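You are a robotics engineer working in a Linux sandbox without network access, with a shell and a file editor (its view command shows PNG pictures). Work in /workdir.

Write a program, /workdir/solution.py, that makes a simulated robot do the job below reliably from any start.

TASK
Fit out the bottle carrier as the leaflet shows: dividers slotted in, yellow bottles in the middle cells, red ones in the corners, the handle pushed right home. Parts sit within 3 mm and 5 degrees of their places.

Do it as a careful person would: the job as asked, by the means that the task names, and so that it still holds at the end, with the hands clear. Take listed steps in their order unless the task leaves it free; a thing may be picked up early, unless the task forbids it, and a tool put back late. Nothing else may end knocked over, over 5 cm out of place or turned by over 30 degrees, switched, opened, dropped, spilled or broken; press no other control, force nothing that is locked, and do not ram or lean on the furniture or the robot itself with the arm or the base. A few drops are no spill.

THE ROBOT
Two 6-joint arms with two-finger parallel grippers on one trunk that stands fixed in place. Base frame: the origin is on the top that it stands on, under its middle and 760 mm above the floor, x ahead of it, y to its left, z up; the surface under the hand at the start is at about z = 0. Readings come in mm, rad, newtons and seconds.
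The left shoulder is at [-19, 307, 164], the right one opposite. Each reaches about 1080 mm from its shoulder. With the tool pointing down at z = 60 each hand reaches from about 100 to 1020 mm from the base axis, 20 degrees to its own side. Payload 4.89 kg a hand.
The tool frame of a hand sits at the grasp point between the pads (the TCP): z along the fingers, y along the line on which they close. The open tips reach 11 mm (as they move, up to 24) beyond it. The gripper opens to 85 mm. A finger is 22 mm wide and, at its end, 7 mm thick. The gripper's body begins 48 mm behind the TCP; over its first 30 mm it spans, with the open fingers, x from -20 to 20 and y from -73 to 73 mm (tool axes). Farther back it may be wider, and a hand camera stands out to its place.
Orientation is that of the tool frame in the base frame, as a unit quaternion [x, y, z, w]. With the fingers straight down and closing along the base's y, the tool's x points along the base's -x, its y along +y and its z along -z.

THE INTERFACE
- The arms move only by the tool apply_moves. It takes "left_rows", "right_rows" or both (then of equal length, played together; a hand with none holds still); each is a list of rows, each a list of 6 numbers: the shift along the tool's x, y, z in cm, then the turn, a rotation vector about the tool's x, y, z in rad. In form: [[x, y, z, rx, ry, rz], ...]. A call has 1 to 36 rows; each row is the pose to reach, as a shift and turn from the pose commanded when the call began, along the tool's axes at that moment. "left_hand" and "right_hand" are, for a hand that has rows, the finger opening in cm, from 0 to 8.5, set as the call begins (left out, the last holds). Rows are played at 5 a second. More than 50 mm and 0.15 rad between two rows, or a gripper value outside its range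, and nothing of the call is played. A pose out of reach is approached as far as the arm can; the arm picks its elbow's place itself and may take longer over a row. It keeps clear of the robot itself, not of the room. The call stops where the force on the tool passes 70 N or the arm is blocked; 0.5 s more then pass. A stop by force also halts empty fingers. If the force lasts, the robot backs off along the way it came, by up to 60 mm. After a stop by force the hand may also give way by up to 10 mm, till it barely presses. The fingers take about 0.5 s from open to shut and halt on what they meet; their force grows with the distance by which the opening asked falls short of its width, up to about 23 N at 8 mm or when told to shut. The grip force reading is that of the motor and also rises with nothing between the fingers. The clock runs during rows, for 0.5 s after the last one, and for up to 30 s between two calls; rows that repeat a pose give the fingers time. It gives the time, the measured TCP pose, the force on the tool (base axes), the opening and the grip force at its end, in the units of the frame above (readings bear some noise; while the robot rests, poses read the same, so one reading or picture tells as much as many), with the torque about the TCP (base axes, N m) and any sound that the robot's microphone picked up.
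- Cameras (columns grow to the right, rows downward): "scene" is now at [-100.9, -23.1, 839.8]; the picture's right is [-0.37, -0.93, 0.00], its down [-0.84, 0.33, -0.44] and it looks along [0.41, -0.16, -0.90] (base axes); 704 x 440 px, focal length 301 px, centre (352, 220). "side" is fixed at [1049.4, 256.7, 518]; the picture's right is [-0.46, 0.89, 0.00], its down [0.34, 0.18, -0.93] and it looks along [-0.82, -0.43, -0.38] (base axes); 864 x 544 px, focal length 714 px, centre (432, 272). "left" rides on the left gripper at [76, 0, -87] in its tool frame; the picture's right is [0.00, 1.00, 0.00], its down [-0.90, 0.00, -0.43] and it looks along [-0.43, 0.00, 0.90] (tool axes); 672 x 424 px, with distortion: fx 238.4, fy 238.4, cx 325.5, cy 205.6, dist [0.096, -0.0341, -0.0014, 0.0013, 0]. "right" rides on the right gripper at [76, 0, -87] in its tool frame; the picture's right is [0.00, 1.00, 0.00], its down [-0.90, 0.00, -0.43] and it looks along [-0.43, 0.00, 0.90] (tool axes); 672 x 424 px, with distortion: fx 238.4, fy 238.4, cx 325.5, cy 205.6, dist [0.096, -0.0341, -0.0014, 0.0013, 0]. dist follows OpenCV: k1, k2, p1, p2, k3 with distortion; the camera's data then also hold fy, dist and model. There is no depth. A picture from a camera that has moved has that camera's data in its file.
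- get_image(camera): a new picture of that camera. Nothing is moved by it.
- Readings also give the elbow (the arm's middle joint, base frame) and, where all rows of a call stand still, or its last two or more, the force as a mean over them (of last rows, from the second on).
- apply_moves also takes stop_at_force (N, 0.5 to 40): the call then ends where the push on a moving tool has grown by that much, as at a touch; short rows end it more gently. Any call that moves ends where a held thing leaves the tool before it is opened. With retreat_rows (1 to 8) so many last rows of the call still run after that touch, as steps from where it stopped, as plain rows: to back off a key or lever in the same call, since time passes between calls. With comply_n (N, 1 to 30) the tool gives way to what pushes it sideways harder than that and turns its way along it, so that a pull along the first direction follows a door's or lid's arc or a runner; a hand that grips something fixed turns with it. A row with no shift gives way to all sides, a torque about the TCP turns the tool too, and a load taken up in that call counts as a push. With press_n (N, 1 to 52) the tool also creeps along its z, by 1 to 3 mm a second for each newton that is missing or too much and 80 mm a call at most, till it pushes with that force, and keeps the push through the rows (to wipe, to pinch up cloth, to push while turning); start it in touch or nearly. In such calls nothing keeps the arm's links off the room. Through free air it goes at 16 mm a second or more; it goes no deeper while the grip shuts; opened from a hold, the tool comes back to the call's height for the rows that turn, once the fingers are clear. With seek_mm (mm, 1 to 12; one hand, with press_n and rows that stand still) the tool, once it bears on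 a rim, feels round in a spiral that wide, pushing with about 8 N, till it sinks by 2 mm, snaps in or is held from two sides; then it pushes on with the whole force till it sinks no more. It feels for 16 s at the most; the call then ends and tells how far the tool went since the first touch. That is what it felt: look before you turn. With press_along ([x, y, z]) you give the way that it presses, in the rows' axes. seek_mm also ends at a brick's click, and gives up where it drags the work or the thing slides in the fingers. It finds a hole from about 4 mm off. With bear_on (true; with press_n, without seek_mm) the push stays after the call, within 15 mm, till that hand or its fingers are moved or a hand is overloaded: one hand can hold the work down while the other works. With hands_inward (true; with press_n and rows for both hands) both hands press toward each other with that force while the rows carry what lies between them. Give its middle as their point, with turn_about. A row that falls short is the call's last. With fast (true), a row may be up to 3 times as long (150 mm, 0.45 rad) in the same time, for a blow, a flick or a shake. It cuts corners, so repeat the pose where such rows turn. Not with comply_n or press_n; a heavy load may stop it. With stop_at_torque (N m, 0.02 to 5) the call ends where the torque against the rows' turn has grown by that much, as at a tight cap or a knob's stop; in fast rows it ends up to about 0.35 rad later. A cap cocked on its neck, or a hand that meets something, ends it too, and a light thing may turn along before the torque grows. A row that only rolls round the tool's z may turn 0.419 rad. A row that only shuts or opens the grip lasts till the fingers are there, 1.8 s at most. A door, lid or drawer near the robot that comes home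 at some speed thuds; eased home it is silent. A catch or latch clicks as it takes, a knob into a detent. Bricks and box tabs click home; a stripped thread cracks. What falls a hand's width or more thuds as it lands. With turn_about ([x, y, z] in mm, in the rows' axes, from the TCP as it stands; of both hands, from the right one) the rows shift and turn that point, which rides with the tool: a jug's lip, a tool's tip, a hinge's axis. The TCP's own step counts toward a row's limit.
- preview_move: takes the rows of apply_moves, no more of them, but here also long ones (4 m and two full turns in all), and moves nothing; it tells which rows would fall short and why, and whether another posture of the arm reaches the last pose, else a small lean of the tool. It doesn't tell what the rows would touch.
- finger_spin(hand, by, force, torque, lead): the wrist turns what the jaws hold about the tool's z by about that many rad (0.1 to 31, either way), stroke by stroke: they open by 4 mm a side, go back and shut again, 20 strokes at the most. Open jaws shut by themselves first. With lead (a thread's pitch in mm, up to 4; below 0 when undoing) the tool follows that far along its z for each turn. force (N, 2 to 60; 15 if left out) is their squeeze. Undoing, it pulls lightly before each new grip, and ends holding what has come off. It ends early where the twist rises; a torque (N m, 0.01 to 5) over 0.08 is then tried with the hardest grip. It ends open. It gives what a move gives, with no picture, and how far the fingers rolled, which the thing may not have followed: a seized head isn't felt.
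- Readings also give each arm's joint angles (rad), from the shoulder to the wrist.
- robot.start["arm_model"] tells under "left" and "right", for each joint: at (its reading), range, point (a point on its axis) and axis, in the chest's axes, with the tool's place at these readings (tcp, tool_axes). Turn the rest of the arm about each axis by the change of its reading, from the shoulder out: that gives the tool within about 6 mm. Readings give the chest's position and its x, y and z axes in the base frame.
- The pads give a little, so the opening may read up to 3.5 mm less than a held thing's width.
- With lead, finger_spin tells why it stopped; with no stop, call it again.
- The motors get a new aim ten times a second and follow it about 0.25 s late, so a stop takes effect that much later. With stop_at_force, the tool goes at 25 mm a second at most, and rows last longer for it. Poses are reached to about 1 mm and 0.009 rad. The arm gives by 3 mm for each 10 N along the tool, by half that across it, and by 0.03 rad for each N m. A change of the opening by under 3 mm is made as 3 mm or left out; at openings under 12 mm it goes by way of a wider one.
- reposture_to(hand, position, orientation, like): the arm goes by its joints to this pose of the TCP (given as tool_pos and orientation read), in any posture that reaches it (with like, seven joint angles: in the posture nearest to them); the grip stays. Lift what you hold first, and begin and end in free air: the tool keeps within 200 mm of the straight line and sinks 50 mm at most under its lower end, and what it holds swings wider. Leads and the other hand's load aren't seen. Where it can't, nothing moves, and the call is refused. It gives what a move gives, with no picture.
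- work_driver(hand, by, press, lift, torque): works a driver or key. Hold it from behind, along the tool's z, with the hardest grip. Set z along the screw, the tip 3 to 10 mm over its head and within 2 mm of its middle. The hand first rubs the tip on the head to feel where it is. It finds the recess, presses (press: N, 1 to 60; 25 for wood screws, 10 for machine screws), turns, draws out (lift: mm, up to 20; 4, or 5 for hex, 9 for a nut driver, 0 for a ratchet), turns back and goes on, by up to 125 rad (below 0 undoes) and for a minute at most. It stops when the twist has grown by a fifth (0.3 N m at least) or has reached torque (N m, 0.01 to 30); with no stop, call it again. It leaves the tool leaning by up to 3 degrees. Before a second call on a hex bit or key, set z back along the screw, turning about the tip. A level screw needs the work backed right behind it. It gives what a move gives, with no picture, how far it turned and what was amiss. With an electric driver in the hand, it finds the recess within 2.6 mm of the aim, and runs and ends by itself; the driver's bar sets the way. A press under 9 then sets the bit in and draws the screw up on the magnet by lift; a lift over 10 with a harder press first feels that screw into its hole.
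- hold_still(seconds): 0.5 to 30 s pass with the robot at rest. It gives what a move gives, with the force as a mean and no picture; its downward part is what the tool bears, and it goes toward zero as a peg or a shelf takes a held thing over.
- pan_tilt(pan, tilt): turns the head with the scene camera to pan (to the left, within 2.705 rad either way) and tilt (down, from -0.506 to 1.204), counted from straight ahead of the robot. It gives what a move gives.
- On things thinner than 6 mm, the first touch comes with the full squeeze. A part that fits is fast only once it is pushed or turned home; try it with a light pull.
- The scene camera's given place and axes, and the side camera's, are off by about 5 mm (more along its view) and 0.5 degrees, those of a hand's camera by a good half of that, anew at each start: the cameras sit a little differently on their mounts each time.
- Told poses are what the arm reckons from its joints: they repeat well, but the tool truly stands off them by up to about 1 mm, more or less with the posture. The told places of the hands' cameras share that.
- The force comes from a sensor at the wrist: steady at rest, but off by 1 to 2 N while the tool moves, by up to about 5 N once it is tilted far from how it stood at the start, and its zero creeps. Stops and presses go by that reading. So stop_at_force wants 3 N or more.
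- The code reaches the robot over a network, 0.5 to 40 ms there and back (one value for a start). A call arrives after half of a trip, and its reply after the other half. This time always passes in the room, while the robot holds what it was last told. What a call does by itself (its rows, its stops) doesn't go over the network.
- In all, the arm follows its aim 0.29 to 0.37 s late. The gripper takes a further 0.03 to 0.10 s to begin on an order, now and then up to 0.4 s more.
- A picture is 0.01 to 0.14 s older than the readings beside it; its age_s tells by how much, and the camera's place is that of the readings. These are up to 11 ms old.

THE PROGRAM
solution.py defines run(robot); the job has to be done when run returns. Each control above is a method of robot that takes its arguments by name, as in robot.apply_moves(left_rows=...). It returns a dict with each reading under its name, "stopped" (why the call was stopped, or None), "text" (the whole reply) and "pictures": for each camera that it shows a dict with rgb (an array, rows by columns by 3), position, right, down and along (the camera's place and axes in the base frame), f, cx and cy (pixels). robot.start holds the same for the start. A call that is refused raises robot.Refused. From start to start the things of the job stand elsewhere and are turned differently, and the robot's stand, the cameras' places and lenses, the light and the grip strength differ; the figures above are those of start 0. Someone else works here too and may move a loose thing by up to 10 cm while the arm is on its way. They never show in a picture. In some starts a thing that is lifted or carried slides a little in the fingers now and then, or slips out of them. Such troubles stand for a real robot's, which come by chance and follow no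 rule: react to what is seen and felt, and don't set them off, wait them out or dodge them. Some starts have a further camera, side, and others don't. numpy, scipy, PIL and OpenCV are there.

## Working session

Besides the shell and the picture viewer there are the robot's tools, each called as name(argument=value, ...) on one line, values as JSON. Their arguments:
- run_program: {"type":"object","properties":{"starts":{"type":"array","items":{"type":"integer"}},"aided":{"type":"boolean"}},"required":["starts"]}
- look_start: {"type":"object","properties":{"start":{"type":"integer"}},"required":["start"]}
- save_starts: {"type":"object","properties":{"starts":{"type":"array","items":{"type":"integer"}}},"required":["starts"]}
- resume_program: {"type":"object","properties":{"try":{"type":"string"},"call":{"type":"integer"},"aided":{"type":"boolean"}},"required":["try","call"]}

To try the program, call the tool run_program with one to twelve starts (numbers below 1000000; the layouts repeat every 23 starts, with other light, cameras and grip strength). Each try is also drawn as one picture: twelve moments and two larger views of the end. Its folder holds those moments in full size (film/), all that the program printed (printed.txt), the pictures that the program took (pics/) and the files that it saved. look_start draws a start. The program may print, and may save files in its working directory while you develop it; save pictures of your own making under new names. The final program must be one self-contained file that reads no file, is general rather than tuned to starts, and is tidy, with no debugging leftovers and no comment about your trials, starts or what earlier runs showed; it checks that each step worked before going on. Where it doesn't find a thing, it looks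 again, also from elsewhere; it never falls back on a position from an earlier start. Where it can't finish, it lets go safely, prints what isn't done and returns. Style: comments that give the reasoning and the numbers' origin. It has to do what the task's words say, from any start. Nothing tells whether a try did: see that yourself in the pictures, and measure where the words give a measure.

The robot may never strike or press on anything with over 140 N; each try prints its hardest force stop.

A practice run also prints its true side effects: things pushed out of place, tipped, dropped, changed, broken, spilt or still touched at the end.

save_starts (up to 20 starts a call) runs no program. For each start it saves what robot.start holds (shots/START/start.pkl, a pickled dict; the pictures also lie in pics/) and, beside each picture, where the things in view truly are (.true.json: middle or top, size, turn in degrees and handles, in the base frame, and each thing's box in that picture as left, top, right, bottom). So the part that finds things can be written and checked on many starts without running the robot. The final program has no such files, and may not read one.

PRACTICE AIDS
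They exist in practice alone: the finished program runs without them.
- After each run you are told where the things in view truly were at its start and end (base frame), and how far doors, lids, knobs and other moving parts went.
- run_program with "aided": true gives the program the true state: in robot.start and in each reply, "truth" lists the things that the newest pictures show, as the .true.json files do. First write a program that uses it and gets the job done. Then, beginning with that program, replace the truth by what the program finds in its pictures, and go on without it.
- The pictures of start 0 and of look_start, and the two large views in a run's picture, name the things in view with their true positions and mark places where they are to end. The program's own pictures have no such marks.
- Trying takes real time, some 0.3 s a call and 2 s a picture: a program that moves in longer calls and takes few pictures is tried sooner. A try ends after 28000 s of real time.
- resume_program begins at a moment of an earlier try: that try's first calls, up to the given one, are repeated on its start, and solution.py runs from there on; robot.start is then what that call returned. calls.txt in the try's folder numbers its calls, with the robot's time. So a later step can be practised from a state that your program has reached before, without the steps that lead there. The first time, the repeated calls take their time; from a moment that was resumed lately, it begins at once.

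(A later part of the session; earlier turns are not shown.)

```bash
cd /workdir; cat src/d_motion.py src/e_vision.py
```

```text
# ------------------------------------------------------------------ moving

# A parked hand is high up and points ahead, which keeps its whole arm out of the other one's way.
PARK = {hand: hand_down((400, 286 * SIDE[hand], 730), 0, -60) for hand in HANDS}
ARM_GAP = 55.0          # the controller halts when the model's balls of the two arms are 36 mm apart
SELF_GAP = 25.0
HEIGHTS = (300, 350, 410, 480, 560)     # of the tool, for ways over things


class Stuck(Exception):
    """The job cannot go on from here."""


def raised(T, z):
    return pose((T[0, 3], T[1, 3], z), T[:3, :3])


def between(A, B, share):
    turned = rotation(share * rotation_vector(A[:3, :3].T @ B[:3, :3]))
    return pose(A[:3, 3] + share * (B[:3, 3] - A[:3, 3]), A[:3, :3] @ turned)


def straight(A, B, count):
    return [between(A, B, share) for share in np.linspace(0, 1, count)]


def distinct(poses):
    return [poses[0], *(B for A, B in zip(poses, poses[1:]) if max(gap(A, B)) > 0.01)]


def level_swing(arm, A, B):
    """A straight way from A to B (a function of the share covered) that turns about the vertical, so that a load stays
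    upright. It turns whichever way the wrist's range allows. None if neither does."""
    least = (heading(B[:3, 1]) - heading(A[:3, 1]) + 180) % 360 - 180
    for yaw in (least, least - np.copysign(360, least)):
        def at(share):
            axes = (turn(Z, share * yaw) @ between(A, turn(Z, -yaw) @ B, share))[:3, :3]
            return pose(A[:3, 3] + share * (B - A)[:3, 3], axes)

        joints = [arm.joints(at(share)) for share in np.linspace(0, 1, 25)]
        if all(q is not None for q in joints) and np.abs(np.diff(joints, axis=0)).max() < 1:
            return at
    return None


def glide(arm, A, B, step=45.0, twist=7.5, loaded=False):
    """Poses from A to B, at most step mm and twist degrees apart, that start and end gently. None if out of reach.

    A short way is straight. A long one with an empty hand is even in the joints, which keeps it within their ranges."""
    qa, qb = arm.joints(A), arm.joints(B, spare=0.7)
    if qa is None or qb is None:
        return None
    if gap(A, B)[1] < 35 and np.linalg.norm((B - A)[:2, 3]) < 180 and abs(qb[5] - qa[5]) < 2:
        at, shares = partial(between, A, B), np.linspace(0, 1, 2)
    else:
        at, shares = level_swing(arm, A, B) if loaded else lambda share: arm.tool(qa + share * (qb - qa)), np.linspace(0, 1, 25)
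    if at is None:
        return None
    coarse = [at(share) for share in shares]
    effort = np.cumsum([0] + [np.max(np.divide(gap(P, Q), (step, twist))) + 1e-6 for P, Q in zip(coarse, coarse[1:])])
    count = int(np.ceil(effort[-1])) + 2
    speed = np.minimum(3, np.minimum(np.arange(count) + 1, count - np.arange(count)))
    return [at(share) for share in np.interp(np.cumsum(speed) / speed.sum() * effort[-1], effort, shares)]


def empty_ways(start, goal):
    """Ways for an empty hand, the lowest first. Near its own foot an arm has little room, so some bend outwards."""
    ways = [[start, goal]]
    for z in (max(start[2, 3], goal[2, 3]), *HEIGHTS):
        up, over = raised(start, max(z, start[2, 3])), raised(goal, max(z, goal[2, 3]))
        outside = hand_down((420, (start[1, 3] + goal[1, 3]) / 2, max(up[2, 3], over[2, 3])))
        ways += [[start, up, over, goal], [start, up, outside, over, goal]]
    return ways


def loaded_ways(start, goal, balls, things):
    """Ways for a hand with a part (its balls in the tool's frame): low, and over the free table before the carrier
    rather than over other things, so that a part that slips does no harm and can be taken again."""

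    def exposure(way):
        """The way's length, with each mm counted up to 21 times where the part is over a thing or within 20 mm of it."""
        total = 0
        for A, B in zip(way, way[1:]):
            shadows = np.linspace(place(A, balls[:, :3]), place(B, balls[:, :3]), 16) * (1, 1, 0) + 30 * Z
            distances = [solid.distance(place(inverse(thing.pose), shadows)) for thing in things for solid in SOLIDS[thing.kind]]
            room = (np.min(distances, axis=0) - balls[:, 3]).min(1)
            total += np.linalg.norm((B - A)[:2, 3]) * np.mean(1 + np.clip(20 - room, 0, 20))
        return total

    # Beyond x = 430 the hand would come too near to the far side of the table.
    lanes = [[start, pose((x, start[1, 3] + aside, 0), start[:3, :3]), pose((x, goal[1, 3], 0), goal[:3, :3]), goal]
             for x in (min(goal[0, 3], 430), 400, 430) for aside in range(-120, 121, 30)]
    lanes = sorted([[start, goal], *lanes], key=exposure)[:3] + [[start, goal]]
    return [[start, *(raised(T, z) for T in lane), goal]
            for lane in lanes for z in sorted((start[2, 3], goal[2, 3], *HEIGHTS)) if z >= start[2, 3]]


class Body:
    """The two arms. Long moves are checked against the things that are known before they are played."""

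    def __init__(self, robot):
        self.robot, self.now = robot, robot.start
        self.arms = {hand: Arm(hand, self.now["arm_model"][hand], np.array(self.now["chest position"])) for hand in HANDS}
        self.aim = {hand: self.tool(hand) for hand in HANDS}    # the commanded pose, from which rows count
        self.things = []                                        # all that has been located
        self.shunned = []                                       # tool poses short of which the fingers met something
        self.load = {hand: None for hand in HANDS}              # (thing, the tool's pose in the thing's frame)
        self.parked = {hand: np.vstack([*arm.links(arm.joints(PARK[hand])), place_balls(PARK[hand], gripper_balls(85))])
                       for hand, arm in self.arms.items()}

    def tool(self, hand):
        return pose(self.now[hand + "_tool_pos"], Rotation.from_quat(self.now[hand + "_orientation"]).as_matrix())

    def width(self, hand):
        return self.now[hand + "_width"]

    def joints(self, hand):
        return np.delete(self.now[hand + "_joint angles"], 2)   # the third entry is a dummy

    def balls(self, hand):
        """The whole arm as it stands."""
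        return np.vstack([*self.arms[hand].links(self.joints(hand)), place_balls(self.tool(hand), gripper_balls(self.width(hand)))])

    def room(self, hand, poses, opening, load=None, but=(), ground=0.0, need=-np.inf, other=None):
        """The least clearance of the arm, its hand and its load over these tool poses; gives up below need.

        The other arm counts as parked, unless its balls are given."""
        things = [thing for thing in self.things if thing not in but and not (load and thing is load[0])]
        other = self.parked[OTHER[hand]] if other is None else other
        own = gripper_balls(opening)
        if load:
            own = np.vstack([own, place_balls(inverse(load[1]), PART_BALLS[load[0].kind])])
        least = 40.0
        for T in poses:
            q = self.arms[hand].joints(T)
            if q is None:
                return -np.inf
            inner, outer = self.arms[hand].links(q)
            front = np.vstack([outer, place_balls(T, own)])
            least = min(clearance(np.vstack([inner, front]), things, least), lowest(front) - ground + 1,
                        ball_gap(inner, front[len(outer):]) - SELF_GAP, ball_gap(other, np.vstack([inner, front])) - ARM_GAP)
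            if least < need:
                break
        return least

    def play(self, hand, poses, opening=None, touch=None):
        """One call. Returns None if the hand got there, else "touched", "lost" or "short"."""
        back = inverse(self.aim[hand])
        call = {hand + "_rows": [[*map(float, (back @ T)[:3, 3] / 10), *map(float, rotation_vector(back @ T))] for T in poses]}
        if opening is not None:
            call[hand + "_hand"] = float(opening) / 10
        if touch:
            call["stop_at_force"] = touch
        self.now = self.robot.apply_moves(**call)
        stopped, off = self.now["stopped"], gap(self.tool(hand), poses[-1])
        if stopped or off[0] > 8 or off[1] > 3:
            self.aim[hand] = self.tool(hand)
            return "short" if not stopped else "lost" if "left the tool" in stopped else "touched"
        # Rows count from the controller's own aim, which is not told; leaning on the reading keeps ours from drifting.
        self.aim[hand] = between(poses[-1], self.tool(hand), 0.3)
        return None

    def follow(self, hand, legs, opening=None, touch=None):
        """Play lists of poses, as many to a call as fit. The last row is repeated, as the arm lags by a third of a second."""
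        calls = [[]]
        for leg in legs:
            for piece in np.array_split(np.array(leg), len(leg) // 36 + 1):
                if len(calls[-1]) + len(piece) > 35:
                    calls.append([])
                calls[-1] += list(piece)
        for poses in calls:
            trouble = self.play(hand, poses + poses[-1:], opening, touch)
            if trouble:
                return trouble
        return None

    def legs(self, hand, start, goals, load, step=45.0, twist=7.5):
        legs = [glide(self.arms[hand], A, B, step, twist, bool(load)) for A, B in zip([start, *goals], goals)]
        return None if any(leg is None for leg in legs) else legs

    def go(self, hand, *goals, step=45.0, twist=7.5, opening=None, touch=None):
        """Straight from pose to pose, unchecked: for short moves whose room was checked when they were chosen."""
        legs = self.legs(hand, self.aim[hand], goals, self.load[hand], step, twist)
        return "short" if legs is None else self.follow(hand, legs, opening, touch)

    def grip(self, hand, opening):
        """Four rows and the half second after them cover the fingers' travel and their latest start."""
        return self.play(hand, [self.aim[hand]] * 4, opening)

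    def route(self, hand, start, goal, opening, load, other):
        """Legs of the first way to the goal that keeps 15 mm clear (or as much as its ends do), else of the clearest."""
        room = partial(self.room, hand, opening=opening, load=load, ground=CLIP_TOP, other=other)
        wanted = min(15.0, room([start, goal]) - 1)
        if load:
            balls = place_balls(inverse(load[1]), PART_BALLS[load[0].kind][::4])
            ways = loaded_ways(start, goal, balls, [thing for thing in self.things if thing is not load[0]])
        else:
            ways = empty_ways(start, goal)
        best, most = None, min(5.0, wanted - 2)
        for way in ways:
            legs = self.legs(hand, start, distinct(way)[1:] or [goal], load, 30 if load else 45)
            least = -np.inf if legs is None else room(sum(legs, []), need=most)
            if least > most:
                best, most = legs, least
                if least >= wanted:
                    break
        return best

    def travel(self, hand, goal, opening=None, touch=None):
        """Go to the goal round everything that is known, after sending the other arm away. Returns as play does."""
        if goal is not PARK[hand]:
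            self.park(OTHER[hand])
        legs = self.route(hand, self.aim[hand], goal, max(self.width(hand), opening or 0), self.load[hand], self.balls(OTHER[hand]))
        return "short" if legs is None else self.follow(hand, legs, opening, touch)

    def usual(self, hand):
        """Whether the arm is in the posture that Arm reckons with. It may start with its shoulder or its wrist flipped."""
        q = self.arms[hand].joints(self.tool(hand))
        return q is not None and np.abs(q - self.joints(hand)).max() < 0.2

    def park(self, hand):
        if self.usual(hand):
            arrived = gap(self.tool(hand), PARK[hand])[0] < 20 or not self.travel(hand, PARK[hand])
        else:
            arrived = any(self.reposture(hand, pieces) for pieces in (7, 5, 3, 1))
        if not arrived:
            raise Stuck(f"the {hand} arm could not get out of the way")

    def reposture(self, hand, pieces):
        """Park an arm by turning its joints evenly, which lifts all of it away from the table.

        In one piece the tool would swing wider than the controller allows."""
        arm = self.arms[hand]
        for q in np.linspace(self.joints(hand), arm.joints(PARK[hand]), pieces + 1)[1:]:
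            T = arm.tool(q)
            try:
                self.now = self.robot.reposture_to(hand=hand, position=T[:3, 3].tolist(), like=np.insert(q, 2, 0).tolist(),
                                                   orientation=Rotation.from_matrix(T[:3, :3]).as_quat().tolist())
            except self.robot.Refused:
                return False
            self.aim[hand] = self.tool(hand)
        return self.usual(hand)
# ------------------------------------------------------------------ pictures


def nudge(step):
    """The pose of a small step: a shift in mm and a turn in degrees about x, y and z."""
    return pose(step[:3], rotation(np.radians(step[3:])))


CLEAR_EDGE = 0.04       # a change of 4 % a pixel is about three times what wood grain and noise give
BEARINGS = 12


def edge_votes(rgb):
    """For each of twelve bearings, how clearly (0 to 1) an edge runs that way at each pixel."""
    gx, gy = cv2.Sobel(rgb, -1, 1, 0, scale=1 / 8), cv2.Sobel(rgb, -1, 0, 1, scale=1 / 8)
    xx, xy, yy = (gx * gx).sum(2), (gx * gy).sum(2), (gy * gy).sum(2)
    # Relative to the local brightness, so that shade matters little; 40 keeps the grain of dark places down.
    power = (xx + yy) / (np.linalg.norm(cv2.blur(rgb, (7, 7)), axis=2) + 40) ** 2
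    clear, doubled = power / (power + (2 * CLEAR_EDGE) ** 2), np.arctan2(-2 * xy, yy - xx)
    return np.array([clear * np.exp(6 * (np.cos(doubled - np.float32(2 * np.pi * k / BEARINGS)) - 1)) for k in range(BEARINGS)])


def soften(votes, blur):
    """Blurred, so that a coarse search does not step over an edge, and less their surroundings, so that clutter earns nothing."""
    return np.array([cv2.GaussianBlur(layer, (0, 0), blur) - cv2.blur(layer, (21, 21)) for layer in votes])


def bearing_index(directions):
    return np.rint(np.arctan2(directions[..., 1], directions[..., 0]) * BEARINGS / np.pi).astype(int) % BEARINGS


class View:
    """One picture, with the camera's pose and the balls of the robot that may stand in its way."""

    def __init__(self, picture, correction, blockers):
        self.rgb = cv2.GaussianBlur(picture["rgb"].astype(np.float32), (0, 0), 0.6)
        axes = Rotation.from_matrix(np.array([picture["right"], picture["down"], picture["along"]]).T).as_matrix()
        self.told = pose(picture["position"], axes)
        self.pose = self.told @ correction
        self.focal = np.array([picture["f"], picture.get("fy", picture["f"])])
        self.centre = np.array([picture["cx"], picture["cy"]])
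        self.distortion = picture.get("dist", np.zeros(5))
        self.blockers = blockers

    @cached_property
    def votes(self):
        """Edge votes for a coarse and for a fine search, as bytes to spare memory."""
        votes = edge_votes(self.rgb)
< truncated line 291 >
    def pixels(self, points, camera=None):
        camera = self.pose if camera is None else camera
        local = (points - camera[:3, 3]) @ camera[:3, :3]
        x, y = (local[..., k] / np.maximum(local[..., 2], 1e-3) for k in (0, 1))
        k1, k2, p1, p2, k3 = self.distortion
        r2 = np.minimum(x * x + y * y, 2.6)     # beyond the picture's corners the polynomial would fold back
        stretch = 1 + r2 * (k1 + r2 * (k2 + r2 * k3))
        x, y = np.clip(x, -9, 9), np.clip(y, -9, 9)
        bent = np.stack([x * stretch + 2 * p1 * x * y + p2 * (r2 + 2 * x * x), y * stretch + p1 * (r2 + 2 * y * y) + 2 * p2 * x * y], -1)
        return bent * self.focal + self.centre

    def framed(self, pixels, margin=3):
        return np.all((pixels > margin) & (pixels < np.array(self.rgb.shape[1::-1]) - 1 - margin), axis=-1)

    def sees(self, points, things):
        """Which points are in the picture and hidden neither by the robot nor by one of the things."""
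        seen = self.framed(self.pixels(points))
        eye = self.pose[:3, 3]
        rays, balls = points[seen] - eye, self.blockers[:, :3] - eye
        reach = np.linalg.norm(rays, axis=1)[:, None]
        along = rays @ balls.T / reach
        blocked = (along > 0) & (along < reach) & ((balls ** 2).sum(1) - along ** 2 < self.blockers[:, 3] ** 2)
        seen[seen] = ~blocked.any(1)
        for thing in things:
            back = inverse(thing.pose)
            for solid in OPAQUE[thing.kind]:
                # Shrunk a little, so that a body does not hide its own edges.
                seen[seen] = ~solid.hides(place(back, eye), place(back, points[seen]), -0.3)
        return seen

    def sample(self, pixels, image=None):
        image = self.rgb if image is None else image
        flat = pixels.reshape(len(pixels), -1, 2).astype(np.float32)
        return cv2.remap(image, flat, None, cv2.INTER_LINEAR, borderMode=cv2.BORDER_REPLICATE).reshape(*pixels.shape[:-1], *image.shape[2:])


# ------------------------------------------------------------------ outlines


def strokes(lines, spacing):
    """Points along straight lines, short of their ends, and the lines' directions there."""
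    points, directions = [], []
    for a, b in np.array(lines, float):
        count = max(1, int(np.linalg.norm(b - a) / spacing))
        points.append(a + np.outer((np.arange(count) + 0.5) / count, b - a))
        directions.append(np.tile(unit(b - a), (count, 1)))
    return np.vstack(points), np.vstack(directions)


def chain(corners):
    return list(zip(corners, corners[1:]))


def carrier_outline():
    # The boards' edges are bevelled, so the inner ones show 0.9 and 0.4 mm outside the inner faces.
    end_inner, half_inner = END_INNER + 0.9, HALF_INNER + 0.4
    lines = []
    for s in (-1, 1):
        lines += [((-END_INNER, s * v, WALL_TOP), (END_INNER, s * v, WALL_TOP)) for v in (half_inner, HALF_OUTER)]
        lines += chain([(-END_OUTER, s * HALF_OUTER, 0), (END_OUTER, s * HALF_OUTER, 0)])
        lines += chain([(s * END_OUTER, -HALF_OUTER, 0), (s * END_OUTER, HALF_OUTER, 0)])
        for u, shape in ((end_inner, END_SHAPE[1:4]), (END_OUTER, END_SHAPE[:4])):
            lines.append(((s * u, -14, END_TOP), (s * u, 14, END_TOP)))
            for t in (-1, 1):
                lines += chain([(s * u, t * v, z) for v, z in shape])
    return strokes(lines, 4.0)


def sheet_outline(kind, eye):
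    height = SHEET_SIZE[kind][1]
    slot = (height - SLOT_DEPTH, height - CHAMFER) if kind == "long" else (CHAMFER, SLOT_DEPTH)
    along, across = [], []
    for leaf in leaves(kind):
        along += [(leaf[0], leaf[1]), (leaf[4], leaf[5])]
        for foot, brow in ((leaf[3], leaf[4]), (leaf[6], leaf[5])):     # the two chamfers at the leaf's top
            at_slot = abs(foot[0]) < 50
            along.append([(foot[0], z) for z in (slot if at_slot else (CHAMFER, height - CHAMFER))])
            beyond = np.sign(foot[0] - brow[0]) * (eye[0] - foot[0])
            if at_slot and kind == "short":     # the web above its slot leaves a dark groove beside each leaf
                across += [brow, (foot[0], height)]
            elif beyond < height - eye[2]:      # the chamfer faces away from the eye
                across.append(brow)
            else:
                across += [foot, brow] if at_slot and beyond > 0 else [foot]
    # Seen edge-on from above, as in the hand, only the short edges across its top tell where a divider is along its
    # length and how it is pitched. The long ones are then thinned out, or their slight bias would outvote these.
    edge_on = abs(eye[1]) < 8 and eye[2] > height + 30
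    lengthwise = strokes([[(x, s * SHEET / 2, z) for x, z in line] for line in along for s in (-1, 1)], 25 if edge_on else 4)
    crosswise = strokes([((x, -1.8, z), (x, 1.8, z)) for x, z in across], 0.6 if edge_on else 1.2)
    return np.vstack([lengthwise[0], crosswise[0]]), np.vstack([lengthwise[1], crosswise[1]])


def turned_outline(shape, eye):
    """The silhouette of a turned shape with flat ends, and the whole rim of an end that faces the eye."""
    out, bearing = np.hypot(*eye[:2]), np.arctan2(eye[1], eye[0])
    rings = np.array([(0, shape[0][1]), *shape, (0, shape[-1][1])], float)
    rise = np.diff(rings, axis=0)
    # A point of a band faces the eye where swing * cos(its angle from the eye's bearing) + level > 0.
    swing, level = rise[:, 1] * out, -rise[:, 1] * rings[:-1, 0] - rise[:, 0] * (eye[2] - rings[:-1, 1])
    lines = []
    for k, (radius, z) in enumerate(shape):
        angles = np.linspace(-np.pi, np.pi, int(2 * radius) + 1)
        facing = np.cos((angles[1:] + angles[:-1]) / 2)[:, None] * swing[k:k + 2] + level[k:k + 2] > 0
        arcs = chain([(radius * np.cos(bearing + a), radius * np.sin(bearing + a), z) for a in angles])
        lines += [arc for arc, (below, above) in zip(arcs, facing) if below != above or (above and k in (0, len(shape) - 1))]
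        if k and abs(level[k]) < swing[k]:
            for a in bearing + np.arccos(-level[k] / swing[k]) * np.array([-1, 1]):
                lines.append([(r * np.cos(a), r * np.sin(a), height) for r, height in shape[k - 1:k + 1]])
    return lines


CARRIER_OUTLINE = carrier_outline()


def outline(thing, eye):
    """Points on the edges that a thing may show to an eye (in its own frame), and the edges' directions."""
    if thing.kind == "carrier":
        return CARRIER_OUTLINE
    if thing.kind in SHEET_SIZE:
        return sheet_outline(thing.kind, eye)
    shapes = (BARE_FILLING, CAP) if thing.kind == "bottle" and thing.pose[2, 2] < 0.5 else TURNED[thing.kind]
    return strokes([line for shape in shapes for line in turned_outline(shape, eye)], 4.0)


class Edges:
    """The edges of a thing as one view should show them."""

    def __init__(self, view, thing, others):
        points, directions = outline(thing, place(inverse(thing.pose), view.pose[:3, 3]))
        world = place(thing.pose, points)
        at = view.pixels(world)
        run = view.pixels(place(thing.pose, points + directions)) - at
        # An edge that points at the camera has no direction in the picture.
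        keep = np.linalg.norm(run, axis=1) * np.linalg.norm(world - view.pose[:3, 3], axis=1) > 0.25 * view.focal[0]
        keep[keep] = view.sees(world[keep], [thing, *others])
        self.view, self.points, self.at, self.along = view, points[keep], at[keep], unit(run[keep])
        self.across = self.along[:, ::-1] * (1, -1)

    def shifts(self, where, camera=None):
        """How far each edge point moves across its edge when thing and camera are at these poses."""
        return ((self.view.pixels(place(where, self.points), camera) - self.at) * self.across).sum(1)

    def votes(self, poses, fine):
        """For each of many poses of the thing, the sum of the picture's votes along its edges."""
        table = self.view.votes[fine]
        pixels = self.view.pixels(self.points @ poses[:, :3, :3].transpose(0, 2, 1) + poses[:, None, :3, 3])
        columns, rows = np.moveaxis(np.rint(pixels).astype(int), -1, 0)
        return table[bearing_index(self.along), np.clip(rows, 0, table.shape[1] - 1), np.clip(columns, 0, table.shape[2] - 1)].sum(1)

    def nearest(self, spread):
        """For each point the offset of the clearest edge within about spread pixels, and that edge's weight from 0 to 1."""
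        if not len(self.at):
            return np.zeros((2, 0))
        steps = np.arange(-5.5, 5.6, 0.5)
        grid = (self.at[:, None, None] + steps[:, None, None] * self.across[:, None, None]
                + np.array([-1.5, 0, 1.5])[:, None] * self.along[:, None, None])
        colours = self.view.sample(grid).mean(2)
        sharp = np.linalg.norm(colours[:, 2:] - colours[:, :-2], axis=2) / (np.linalg.norm(colours, axis=2).mean(1, keepdims=True) + 40)
        before, peak, after, offsets = sharp[:, :-2], sharp[:, 1:-1], sharp[:, 2:], steps[2:-2]
        weight = np.where((peak > before) & (peak >= after), peak ** 2 / (peak ** 2 + CLEAR_EDGE ** 2), 0)
        best = (weight * np.exp(-0.5 * (offsets / spread) ** 2)).argmax(1)
        a, b, c, w = (values[np.arange(len(best)), best] for values in (before, peak, after, weight))
        return offsets[best] + 0.25 * (a - c) / np.minimum(a - 2 * b + c, -1e-9) * (w > 0), w


def slopes(function, count):
    """The derivatives of a function of so many numbers, at zero."""
    zero = function(np.zeros(count))
    return np.array([(function(0.05 * step) - zero) / 0.05 for step in np.eye(count)]).T


def robust_step(slope, offsets, weights, prior, scale):
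    """The least-squares step that explains the offsets, with outliers set aside. prior = (value so far, spread)."""
    step = np.zeros(slope.shape[1])
    for narrow in (3, 2, 1.4, 1, 1):
        w = weights / (1 + ((offsets - slope @ step) / (narrow * scale)) ** 2) ** 2
        normal = slope.T @ (w[:, None] * slope) + np.diag(prior[1] ** -2.0)
        step = np.linalg.solve(normal, slope.T @ (w * offsets) - prior[0] / prior[1] ** 2)
    return step, normal


class Fit:
    """A thing's pose after fitting its outline to pictures. Of the count outline points in view, the share support lies on edges."""

    def __init__(self, views, thing, others, ranges, pivot=None, search=True):
        """ranges: how far the thing may be off along and about each axis of the pivot frame (its own if None)."""
        self.views, self.thing, self.others = views, thing, [other for other in others if other is not thing]
        self.free, self.pivot = np.flatnonzero(ranges), thing.pose if pivot is None else pivot
        ranges = np.array(ranges, float)[self.free]
        # In pixels. A bottle shows the edge of its glass against a light ground, and that of its filling against a dark one.
        on_edge = 1.2 if thing.kind == "bottle" else 0.8
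        self.pose, self.support, self.count, self.numbers = thing.pose, 0.0, 0, np.zeros(len(ranges))
        for spread in [None] * search + [2.5, 1.5, 1.2]:
            edges = [Edges(view, Thing(thing.kind, self.pose), self.others) for view in views]
            slope = slopes(lambda step: np.concatenate([e.shifts(self.moved(self.numbers + step)[0]) for e in edges]), len(ranges))
            self.count = len(slope)
            if self.count < 12:
                self.support = 0.0
                return
            if spread is None:
                step = self.search(edges, slope, ranges)
            else:
                offsets, weights = np.hstack([e.nearest(spread) for e in edges])
                step, normal = robust_step(slope, offsets, weights, (self.numbers, ranges / 3), 0.8)
                self.support = float(np.mean(weights * (np.abs(offsets - slope @ step) < on_edge)))
            self.numbers = self.numbers + step
            self.pose = self.moved(self.numbers)[0]
        self.spread = np.sqrt(np.diag(np.linalg.inv(normal)))

    def moved(self, numbers):
        """The thing's pose for each row of numbers."""
        steps = np.zeros((len(np.atleast_2d(numbers)), 6))
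        steps[:, self.free] = numbers
        poses = np.tile(np.eye(4), (len(steps), 1, 1))
        poses[:, :3, :3], poses[:, :3, 3] = Rotation.from_rotvec(steps[:, 3:], degrees=True).as_matrix(), steps[:, :3]
        return self.pivot @ poses @ (inverse(self.pivot) @ self.thing.pose)

    def search(self, edges, slope, ranges):
        """Of all steps within the ranges, the one that lays most of the outline on edges. Coarse to fine."""
        pixel = 1 / np.maximum(np.percentile(np.abs(slope), 90, axis=0), 1e-3)     # what shifts the outline by a pixel
        centres, extent = np.zeros((1, len(ranges))), ranges
        for fine, stride in enumerate((2.5, 1.0)):
            counts = np.maximum(2 * extent / (stride * pixel), 1)
            while counts.prod() * len(centres) > 4000:
                counts = np.maximum(0.9 * counts, 1)
            counts = np.rint(counts).astype(int) | 1
            axes = [(np.arange(n) - n // 2) * 2 * r / n for n, r in zip(counts, extent)]
            steps = (centres[:, None] + np.stack(np.meshgrid(*axes), -1).reshape(-1, len(ranges))).reshape(-1, len(ranges))
            poses = self.moved(steps)
            centres = steps[np.argsort(-sum(e.votes(poses, fine) for e in edges))[:10]]
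            extent = np.minimum(extent, 1.5 * extent / counts)
        return centres[0]


def calibrate(views, carrier, others):
    """The correction of a camera's told mount, and the carrier's pose, from views of the carrier from several sides."""
    # Each view is first fitted by itself, as the mount's error puts the carrier elsewhere in each.
    edges, others = [], [other for other in others if other is not carrier]
    for view in views:
        fit = Fit([view], carrier, others, (15, 15, 0, 0, 0, 5))
        fit = Fit([view], Thing("carrier", fit.pose), others, (9, 9, 16, 0, 0, 1.5))
        fit = Fit([view], Thing("carrier", fit.pose), others, (4, 4, 7, 0.8, 0.8, 1.5), search=False)
        if fit.support > 0.5:
            edges.append(Edges(view, Thing("carrier", fit.pose), others))
    if len(edges) < 2:
        return None
    # A mount is off by about 3 mm, more along the view, and 0.3 degrees; the tool stands off its told place by up to 1 mm.
    spreads = np.r_[3, 3, 6, 0.4, 0.4, 0.4, 20, 20, 5, [0.25] * 3 * len(edges)]
    numbers = np.zeros(len(spreads))

    def shifts(n):
        where = carrier.pose @ nudge([n[6], n[7], 0, 0, 0, n[8]])
        return np.concatenate([e.shifts(where, pose(off) @ e.view.told @ nudge(n[:6])) for e, off in zip(edges, n[9:].reshape(-1, 3))])

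    offsets, weights = np.hstack([e.nearest(1.2) for e in edges])
    for scale in (8, 1.5, 0.7):
        slope = slopes(lambda step: shifts(numbers + step), len(numbers))
        numbers += robust_step(slope, offsets - shifts(numbers), weights / 4, (numbers, spreads), scale)[0]
    return nudge(numbers[:6]), carrier.pose @ nudge([numbers[6], numbers[7], 0, 0, 0, numbers[8]])
```

```bash
cd /workdir; cat src/f_finding.py src/g_scene.py
```

```text
# ------------------------------------------------------------------ finding things on the table

GRID = 2.0
REACH_X, REACH_Y = np.arange(70, 560, GRID), np.arange(-690, 500, GRID)     # the table, as far as both arms work on it
ON_SIDE = turn(Y, 90)       # lays a turned part down, its z along x


def tints(rgb):
    """How far (0 to 1) each colour is that of the light wood, of a bottle's cap or filling, or of the green knob."""
    r, g, b = np.moveaxis(rgb, -1, 0)
    warmth, hue = (r - b) / (r + 10), (g - b) / np.maximum(r - b, 1)     # hue: 0 for red, 0.55 for the wood, 0.7 for yellow

    def above(value, limit, width):
        return np.clip((value - limit) / width + 0.5, 0, 1)

    warm = above(warmth, 0.25, 0.15)
    return {"wood": warm * above(hue, 0.38, 0.15) * above(0.8, hue, 0.1),
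            "red": warm * above(0.25, hue, 0.15),
            "yellow": warm * above(hue, 0.5, 0.15) * above(0.9, hue, 0.1),
            "green": above((g - np.maximum(r, b)) / (g + 10), 0.12, 0.15)}


def shows_colour(view, part, where):
    """Whether a picture has the colour of a bottle's cap or the handle's knob where it would be at this pose."""
    heights, colour, least = ((160, 164), part.colour, 0.85) if part.kind == "bottle" else ((230, 234, 238), "green", 0.5)
    pixels = view.pixels(place(where, [(x, y, z) for x in (-6, 6) for y in (-6, 6) for z in heights]))
    return np.mean(view.framed(pixels) * tints(view.sample(pixels))[colour]) > least


def strip(start, end, half, y=0.0):
    return chain([(start, y - half), (end, y - half), (end, y + half), (start, y + half), (start, y - half)])


class Pattern:
    """What a resting thing shows from above, in a level plane at some height over its origin: edges, and coloured spots."""

    def __init__(self, kind, height, lines, spots, colours, repeat, attitude=np.eye(4)):
        self.kind, self.height, self.spots, self.colours, self.attitude = kind, height, np.array(spots, float), colours, attitude
        self.points, self.directions = strokes(lines, 8.0)
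        self.yaws = np.arange(0, repeat, 3.0)       # after repeat degrees it looks the same


def sheet_pattern(kind):
    length, height = SHEET_SIZE[kind]
    ends = [((x, -SHEET / 2), (x, SHEET / 2)) for x in (-length / 2, length / 2)]
    return Pattern(kind, height, strip(-length / 2, length / 2, SHEET / 2) + 2 * ends,
                   [(x * length, 0) for x in (-0.45, -0.3, -0.1, 0.1, 0.3, 0.45)], ["wood"], 180)


def fallen_sheet_pattern(kind):
    """Only the slots tell its foot from its top, so they count three times."""
    length, height = SHEET_SIZE[kind]
    slot = (height - SLOT_DEPTH, height) if kind == "long" else (0, SLOT_DEPTH)
    slots = [[(x + s * SLOT_WIDTH / 2, z) for z in slot] for x in SLOTS[kind] for s in (-1, 1)]
    return Pattern(kind, SHEET / 2, strip(-length / 2, length / 2, height / 2, height / 2) + 3 * slots,
                   [(x * length, z * height) for x in (-0.42, -0.1, 0.1, 0.42) for z in (0.1, 0.5, 0.9)], ["wood"], 360, turn(X, -90))


def handle_pattern(slope):
    """Its knob is higher than its tip by the slope, as it is on a flat top."""
    return Pattern("handle", 2 * slope, strip(0, ROD_LENGTH, ROD_RADIUS) + strip(ROD_LENGTH, HANDLE_LENGTH, KNOB_RADIUS),
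                   [(x, y) for x in (229, 236) for y in (-5, 5)], ["green"], 360, turn(Y, -slope) @ ON_SIDE)


WALL_MIDDLE = (HALF_INNER + HALF_OUTER) / 2
PATTERNS = {
    "carrier": Pattern("carrier", WALL_TOP, [line for s in (-1, 1) for line in strip(-END_OUTER, END_OUTER, 4, s * WALL_MIDDLE)],
                       [(u, v) for u in (-98, -50, 0, 50, 98) for v in (-WALL_MIDDLE, WALL_MIDDLE)], ["wood"], 180),
    "long": sheet_pattern("long"),
    "short": sheet_pattern("short"),
    "fallen long": fallen_sheet_pattern("long"),
    "fallen short": fallen_sheet_pattern("short"),
    "handle": handle_pattern(0),
    "fallen handle": handle_pattern(np.degrees((KNOB_RADIUS - ROD_RADIUS) / ROD_LENGTH)),
    "bottle": Pattern("bottle", BOTTLE_HEIGHT, chain([CAP_RADIUS * np.array([np.cos(a), np.sin(a)]) for a in np.linspace(0, 2 * np.pi, 25)]),
                      [(0, 0), (9, 0), (0, 9), (-9, 0), (0, -9)], ["red", "yellow"], 1),
    "fallen bottle": Pattern("bottle", 0, strip(0, 90, BOTTLE_RADIUS)[::2] + 3 * strip(CAP_FOOT, BOTTLE_HEIGHT, CAP_RADIUS),
                             [(8, 0), (75, 0), (95, 0), (157, -8), (157, 0), (157, 8)], ["red", "yellow"], 360, ON_SIDE),
}


def plan(views, z, things):
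    """The views laid onto a level plane and averaged: edge votes and tints. Only what lies in the plane agrees in all."""
    points = np.stack([*np.meshgrid(REACH_X, REACH_Y), np.full((len(REACH_Y), len(REACH_X)), z)], -1)
    total, count = 0, 0
    for view in views:
        seen = view.sees(points[2::5, 2::5].reshape(-1, 3), things).reshape(points[2::5, 2::5].shape[:2])
        seen = cv2.resize(seen.astype(np.float32), points.shape[1::-1])
        rgb = view.sample(view.pixels(points))
        colours = tints(rgb)
        total, count = total + seen * np.array([*soften(edge_votes(rgb), 1.0), *colours.values()]), count + seen
    mean = total / (count + 0.3)
    return mean[:BEARINGS], dict(zip(colours, mean[BEARINGS:]))


def candidates(views, pattern, base, things):
    """The likeliest places for a pattern whose origin is at the height base, the best first."""
    votes, colours = plan(views, base + pattern.height, things)
    rim = int(HANDLE_LENGTH / GRID) + 5
    layers = np.pad(np.array([*votes, *(colours[name] for name in pattern.colours)]), ((0, 0), (rim, rim), (rim, rim)))
    shape = votes.shape[1:]

    def mean(indices, points):
        total = np.zeros(shape, np.float32)
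        for index, (x, y) in zip(indices, np.rint(points / GRID).astype(int) + rim):
            total += layers[index, y:y + shape[0], x:x + shape[1]]
        return total / len(points)

    best, best_yaw, best_colour = np.zeros(shape, np.float32), np.zeros(shape), np.zeros(shape, int)
    for yaw in pattern.yaws:
        R = turn(Z, yaw)[:2, :2].T
        edges = mean(bearing_index(pattern.directions @ R), pattern.points @ R)
        for k in range(len(pattern.colours)):
            score = edges * mean([BEARINGS + k] * len(pattern.spots), pattern.spots @ R)
            better = score > best
            best[better], best_yaw[better], best_colour[better] = score[better], yaw, k
    rows, columns = np.nonzero((best == cv2.dilate(best, np.ones((13, 13), np.uint8))) & (best > 0.01))
    for row, column in sorted(zip(rows, columns), key=lambda at: -best[at]):
        where = shift(REACH_X[column], REACH_Y[row], base) @ turn(Z, best_yaw[row, column]) @ pattern.attitude
        colour = pattern.colours[best_colour[row, column]] if pattern.kind == "bottle" else None
        yield best[row, column], Thing(pattern.kind, where, colour)


def overlaps(thing, others):
    """Whether a thing would be inside the carrier or run through one of the others."""
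    if thing.kind == "carrier":
        return False
    balls = place_balls(thing.pose, PART_BALLS[thing.kind])
    inside = [np.all(np.abs(place(inverse(other.pose), balls[:, :3])[:, :2]) < (END_OUTER, HALF_OUTER), axis=1).any()
              for other in others if other.kind == "carrier"]
    return any(inside) or clearance(balls, others) < -4


def likelier(known, other, margin):
    """Of two fits the first, which is nearer to what was known before, unless the other one is clearly better.

    A pose at which nearly all of the thing is hidden fits well by chance, so it also has to explain more of the picture."""
    better = other and other.support > known.support + margin and other.support * other.count > known.support * known.count
    return other if better else known


def refit(views, thing, others, slack, search=True):
    """Fit a resting thing that may have been shifted by up to slack mm and turned a little."""
    vertical = np.arange(3) == np.argmax(np.abs(thing.pose[2, :3]))     # which of its own axes
    turnable = np.array([1, 1, thing.kind not in TURNED])

    def fit(height, tilt):
        ranges = np.r_[np.where(vertical, height, slack), np.where(vertical, 2 + slack / 3, tilt) * turnable]
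        return Fit(views, thing, others, ranges, pose(middle(thing), thing.pose[:3, :3]), search)

    level = fit(1.5, 0)
    if search and (not vertical[2] if thing.kind in TURNED else vertical[1]):
        # One that lies on its side may be propped on a clip or on a board's edge, but it cannot sink into the table.
        propped = fit(15, 25)
        if lowest(place_balls(propped.pose, PART_BALLS[thing.kind])) > -4:
            return likelier(level, propped, 0.1)
    return level
# ------------------------------------------------------------------ knowing where everything is

STOCK = {("long", None): 1, ("short", None): 2, ("bottle", "yellow"): 2, ("bottle", "red"): 4, ("handle", None): 1}
# The patterns to look for, and the heights at which their origins may rest: on a board, or on the table beside it.
RESTS = [("bottle", BOARD_TOP), ("handle", CRADLE), ("long", BOARD_TOP), ("short", BOARD_TOP),
         ("bottle", 0.0), ("long", 0.0), ("short", 0.0),
         *(("fallen " + kind, base + half) for base in (0, BOARD_TOP)
           for kind, half in (("bottle", BOTTLE_RADIUS), ("handle", ROD_RADIUS), ("long", SHEET / 2), ("short", SHEET / 2)))]
# The share of its outline that has to lie on edges for a thing to count as seen. It is about 0.75 where the thing is,
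# and 0.25 to 0.4 by chance.
PROOF = {"carrier": 0.45, "long": 0.5, "short": 0.5, "handle": 0.45, "bottle": 0.46}


class Mishap(Exception):
    """A step went wrong, and has to be begun again."""


def in_view(fit):
    """Whether enough of a thing's outline is in the picture to judge it by: 100 mm of a part's, 400 mm of the carrier's."""
    return fit.count >= (100 if fit.thing.kind == "carrier" else 25)


def seen(fit):
    return in_view(fit) and fit.support >= PROOF[fit.thing.kind]


def plain(fit):
    """Shifted along its length, a thing still lays much of its outline on edges; so only a wide pass is beyond doubt."""
    return in_view(fit) and fit.support >= PROOF[fit.thing.kind] + 0.12


def verify(views, thing, others):
    """Fit a thing to all views. The cameras disagree by a few mm, so each view has its own say on whether it is there."""
    fit = refit(views, thing, others, 8)
    if len(views) > 1:
        singles = [refit([view], Thing(thing.kind, fit.pose), others, 4, search=False) for view in views]
        fit.support = np.average([some.support for some in singles], weights=[some.count + 1e-6 for some in singles])
    return fit


class Scene:
    """The cameras, and what they have shown so far."""

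    def __init__(self, body):
        self.body, self.things = body, body.things
        self.things.append(Thing("fixtures", np.eye(4)))
        self.mounts = {camera: np.eye(4) for camera in (*HANDS, "scene")}   # corrections of the cameras' told places
        self.carrier = None
        self.seats = {}         # the parts that are in the carrier, with their poses in its frame

    def look(self, camera):
        picture = self.body.robot.get_image(camera=camera)["pictures"][camera]
        for hand, load in self.body.load.items():
            if load:
                load[0].pose = self.body.tool(hand) @ inverse(load[1])
        balls = np.vstack([self.body.balls(hand) for hand in HANDS])
        housing = np.linalg.norm(balls[:, :3] - picture["position"], axis=1) < balls[:, 3] + 30
        return View(picture, self.mounts[camera], balls[~housing])

    def look_from(self, hand, poses):
        """Pictures from those of the tool poses that the hand can get to."""
        return [self.look(hand) for T in poses if not self.body.travel(hand, T)]

    def loose(self):
        held = [load[0] for load in self.body.load.values() if load]
        return [thing for thing in self.things if (thing.kind, thing.colour) in STOCK and thing not in self.seats and thing not in held]

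    def missing(self, kind, colour):
        return STOCK[kind, colour] - sum((thing.kind, thing.colour) == (kind, colour) for thing in self.things)

    def move_carrier(self, where):
        # Its x points to the robot's right, the end at which the leaflet shows the handle going in.
        self.carrier.pose = where @ turn(Z, 180 * (where[1, 0] > 0))
        for part, seat in self.seats.items():
            part.pose = self.carrier.pose @ seat

    def discover(self, views, name, base, others, accept=lambda thing: True):
        """The best fit of a pattern in the views that does not overlap one of the others, or None."""
        best, most = None, 0
        pattern = PATTERNS[name]
        hopefuls = ((score, thing) for score, thing in candidates(views, pattern, base, others) if accept(thing) and not overlaps(thing, others))
        for score, thing in islice(hopefuls, 5):
            fit = verify(views, thing, others)
            if seen(fit) and score * fit.support > most:
                best, most = fit, score * fit.support
                if plain(fit):
                    break
        return best

    def gather(self, views):
        """Add the parts that are still missing, as far as the views show them."""
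        for name, base in RESTS:
            kind = PATTERNS[name].kind
            while any(self.missing(*sort) > 0 for sort in STOCK if sort[0] == kind):
                fit = self.discover(views, name, base, self.things, lambda thing: self.missing(thing.kind, thing.colour) > 0)
                if not fit:
                    break
                self.things.append(Thing(kind, fit.pose, fit.thing.colour))

    def look_down(self):
        """The head's picture of the table, with both arms out of its way."""
        for hand in HANDS:      # straight up first, as it may not yet be known what stands round them
            if self.body.aim[hand][2, 3] < 415:
                self.body.go(hand, raised(self.body.aim[hand], 420))
        for hand in sorted(("right", "left"), key=self.body.usual, reverse=True):     # a change of posture needs most room
            self.body.park(hand)
        self.body.now = self.body.robot.pan_tilt(pan=0.0, tilt=1.15)
        return self.look("scene")

    def lookouts(self, hand, wide):
        """Tool poses from which a hand's camera looks straight down (a lean of 25) on its own side of the carrier."""
        y = self.carrier.pose[1, 3] if self.carrier else 0
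        spots = [(480, 0), (480, 200), (300, 330), (480, 400)] if wide else [(380, 180), (360, 300)]
        return [hand_down((x, y + SIDE[hand] * out, 340), 0, 25) for x, out in spots]

    def find_carrier(self, views):
        fit = self.discover(views, "carrier", 0.0, self.things[:1])
        if fit and not self.carrier:
            self.carrier = Thing("carrier", fit.pose)
            self.things.append(self.carrier)
        if fit:
            self.move_carrier(fit.pose)
        return bool(fit)

    def calibrate(self, hand):
        """Turning the hand over the carrier tells the camera's true mount from the carrier's true place."""
        views = []
        for yaws in ((0, 90, -90), (45, -45)):
            views += self.look_from(hand, [hand_down(self.carrier.pose[:3, 3] + 290 * Z, SIDE[hand] * yaw, 10) for yaw in yaws])
            result = calibrate(views, self.carrier, self.things)
            if result:
                self.mounts[hand] = result[0]
                self.move_carrier(result[1])
                for view in views:
                    view.pose = view.told @ result[0]
                return views
            self.find_carrier(views[-1:])
        raise Stuck(f"the {hand} camera did not show the carrier clearly")

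    def survey(self, first=False):
        """Find the carrier and all loose parts afresh: with the head, then with the hands, from more places if need be."""
        head = self.look_down()
        if not self.carrier or not seen(refit([head], self.carrier, self.things, 15)):
            if not self.find_carrier([head]) and not self.find_carrier(self.look_from("left", self.lookouts("left", True))):
                raise Stuck("the carrier was not found")
        views = []
        for hand in ("right", "left"):
            views += self.calibrate(hand) if first else []
            views += self.look_from(hand, self.lookouts(hand, False))
        # The head's camera is about 10 mm off at the table; the carrier, which the hands have measured, sets it right.
        fit = refit([head], self.carrier, self.things, 15)
        if seen(fit):
            head.pose = self.carrier.pose @ inverse(fit.pose) @ head.pose
            self.mounts["scene"] = inverse(head.told) @ head.pose
        upended = [thing for thing in self.loose() if on_end(thing)]    # only the hands stand a divider so
        for hand in (None, "left", "right"):
            views += self.look_from(hand, self.lookouts(hand, True)) if hand else [head]
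            for thing in self.loose():
                self.things.remove(thing)
            self.things += [thing for thing in upended if seen(verify(views, thing, self.things))]
            self.gather(views)
            if not any(self.missing(*sort) for sort in STOCK):
                break

    def follow(self, view, thing, sure=plain):
        """Check a resting thing against a picture, and search for it unless that leaves one sure. Tells if it was seen."""
        fit = likelier(refit([view], thing, self.things, 1.5, search=False), refit([view], thing, self.things, 8), 0.06)
        if in_view(fit) and not sure(fit):
            others = [other for other in self.things if other is not thing and not (thing is self.carrier and other in self.seats)]
            rests = [("carrier", 0.0)] if thing is self.carrier else [rest for rest in RESTS if PATTERNS[rest[0]].kind == thing.kind]

            def near(new):      # someone may move a thing by 100 mm
                return new.colour == thing.colour and np.linalg.norm(middle(new) - middle(thing)) < 150

            for name, base in rests:
                fit = likelier(fit, self.discover([view], name, base, others, near), 0.12)
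        if seen(fit) and thing is self.carrier:
            self.move_carrier(fit.pose)
        elif seen(fit):
            thing.pose = fit.pose
        return seen(fit)

    def review(self, hand, part):
        """Look at a part that is about to be taken, and at what stands round it. Tells if the part was seen."""
        view = self.look(hand)
        for thing in [self.carrier, *self.loose()]:
            if thing is not part and np.linalg.norm((middle(thing) - middle(part))[:2]) < 200:
                self.follow(view, thing, sure=seen)
        return self.follow(view, part)
```

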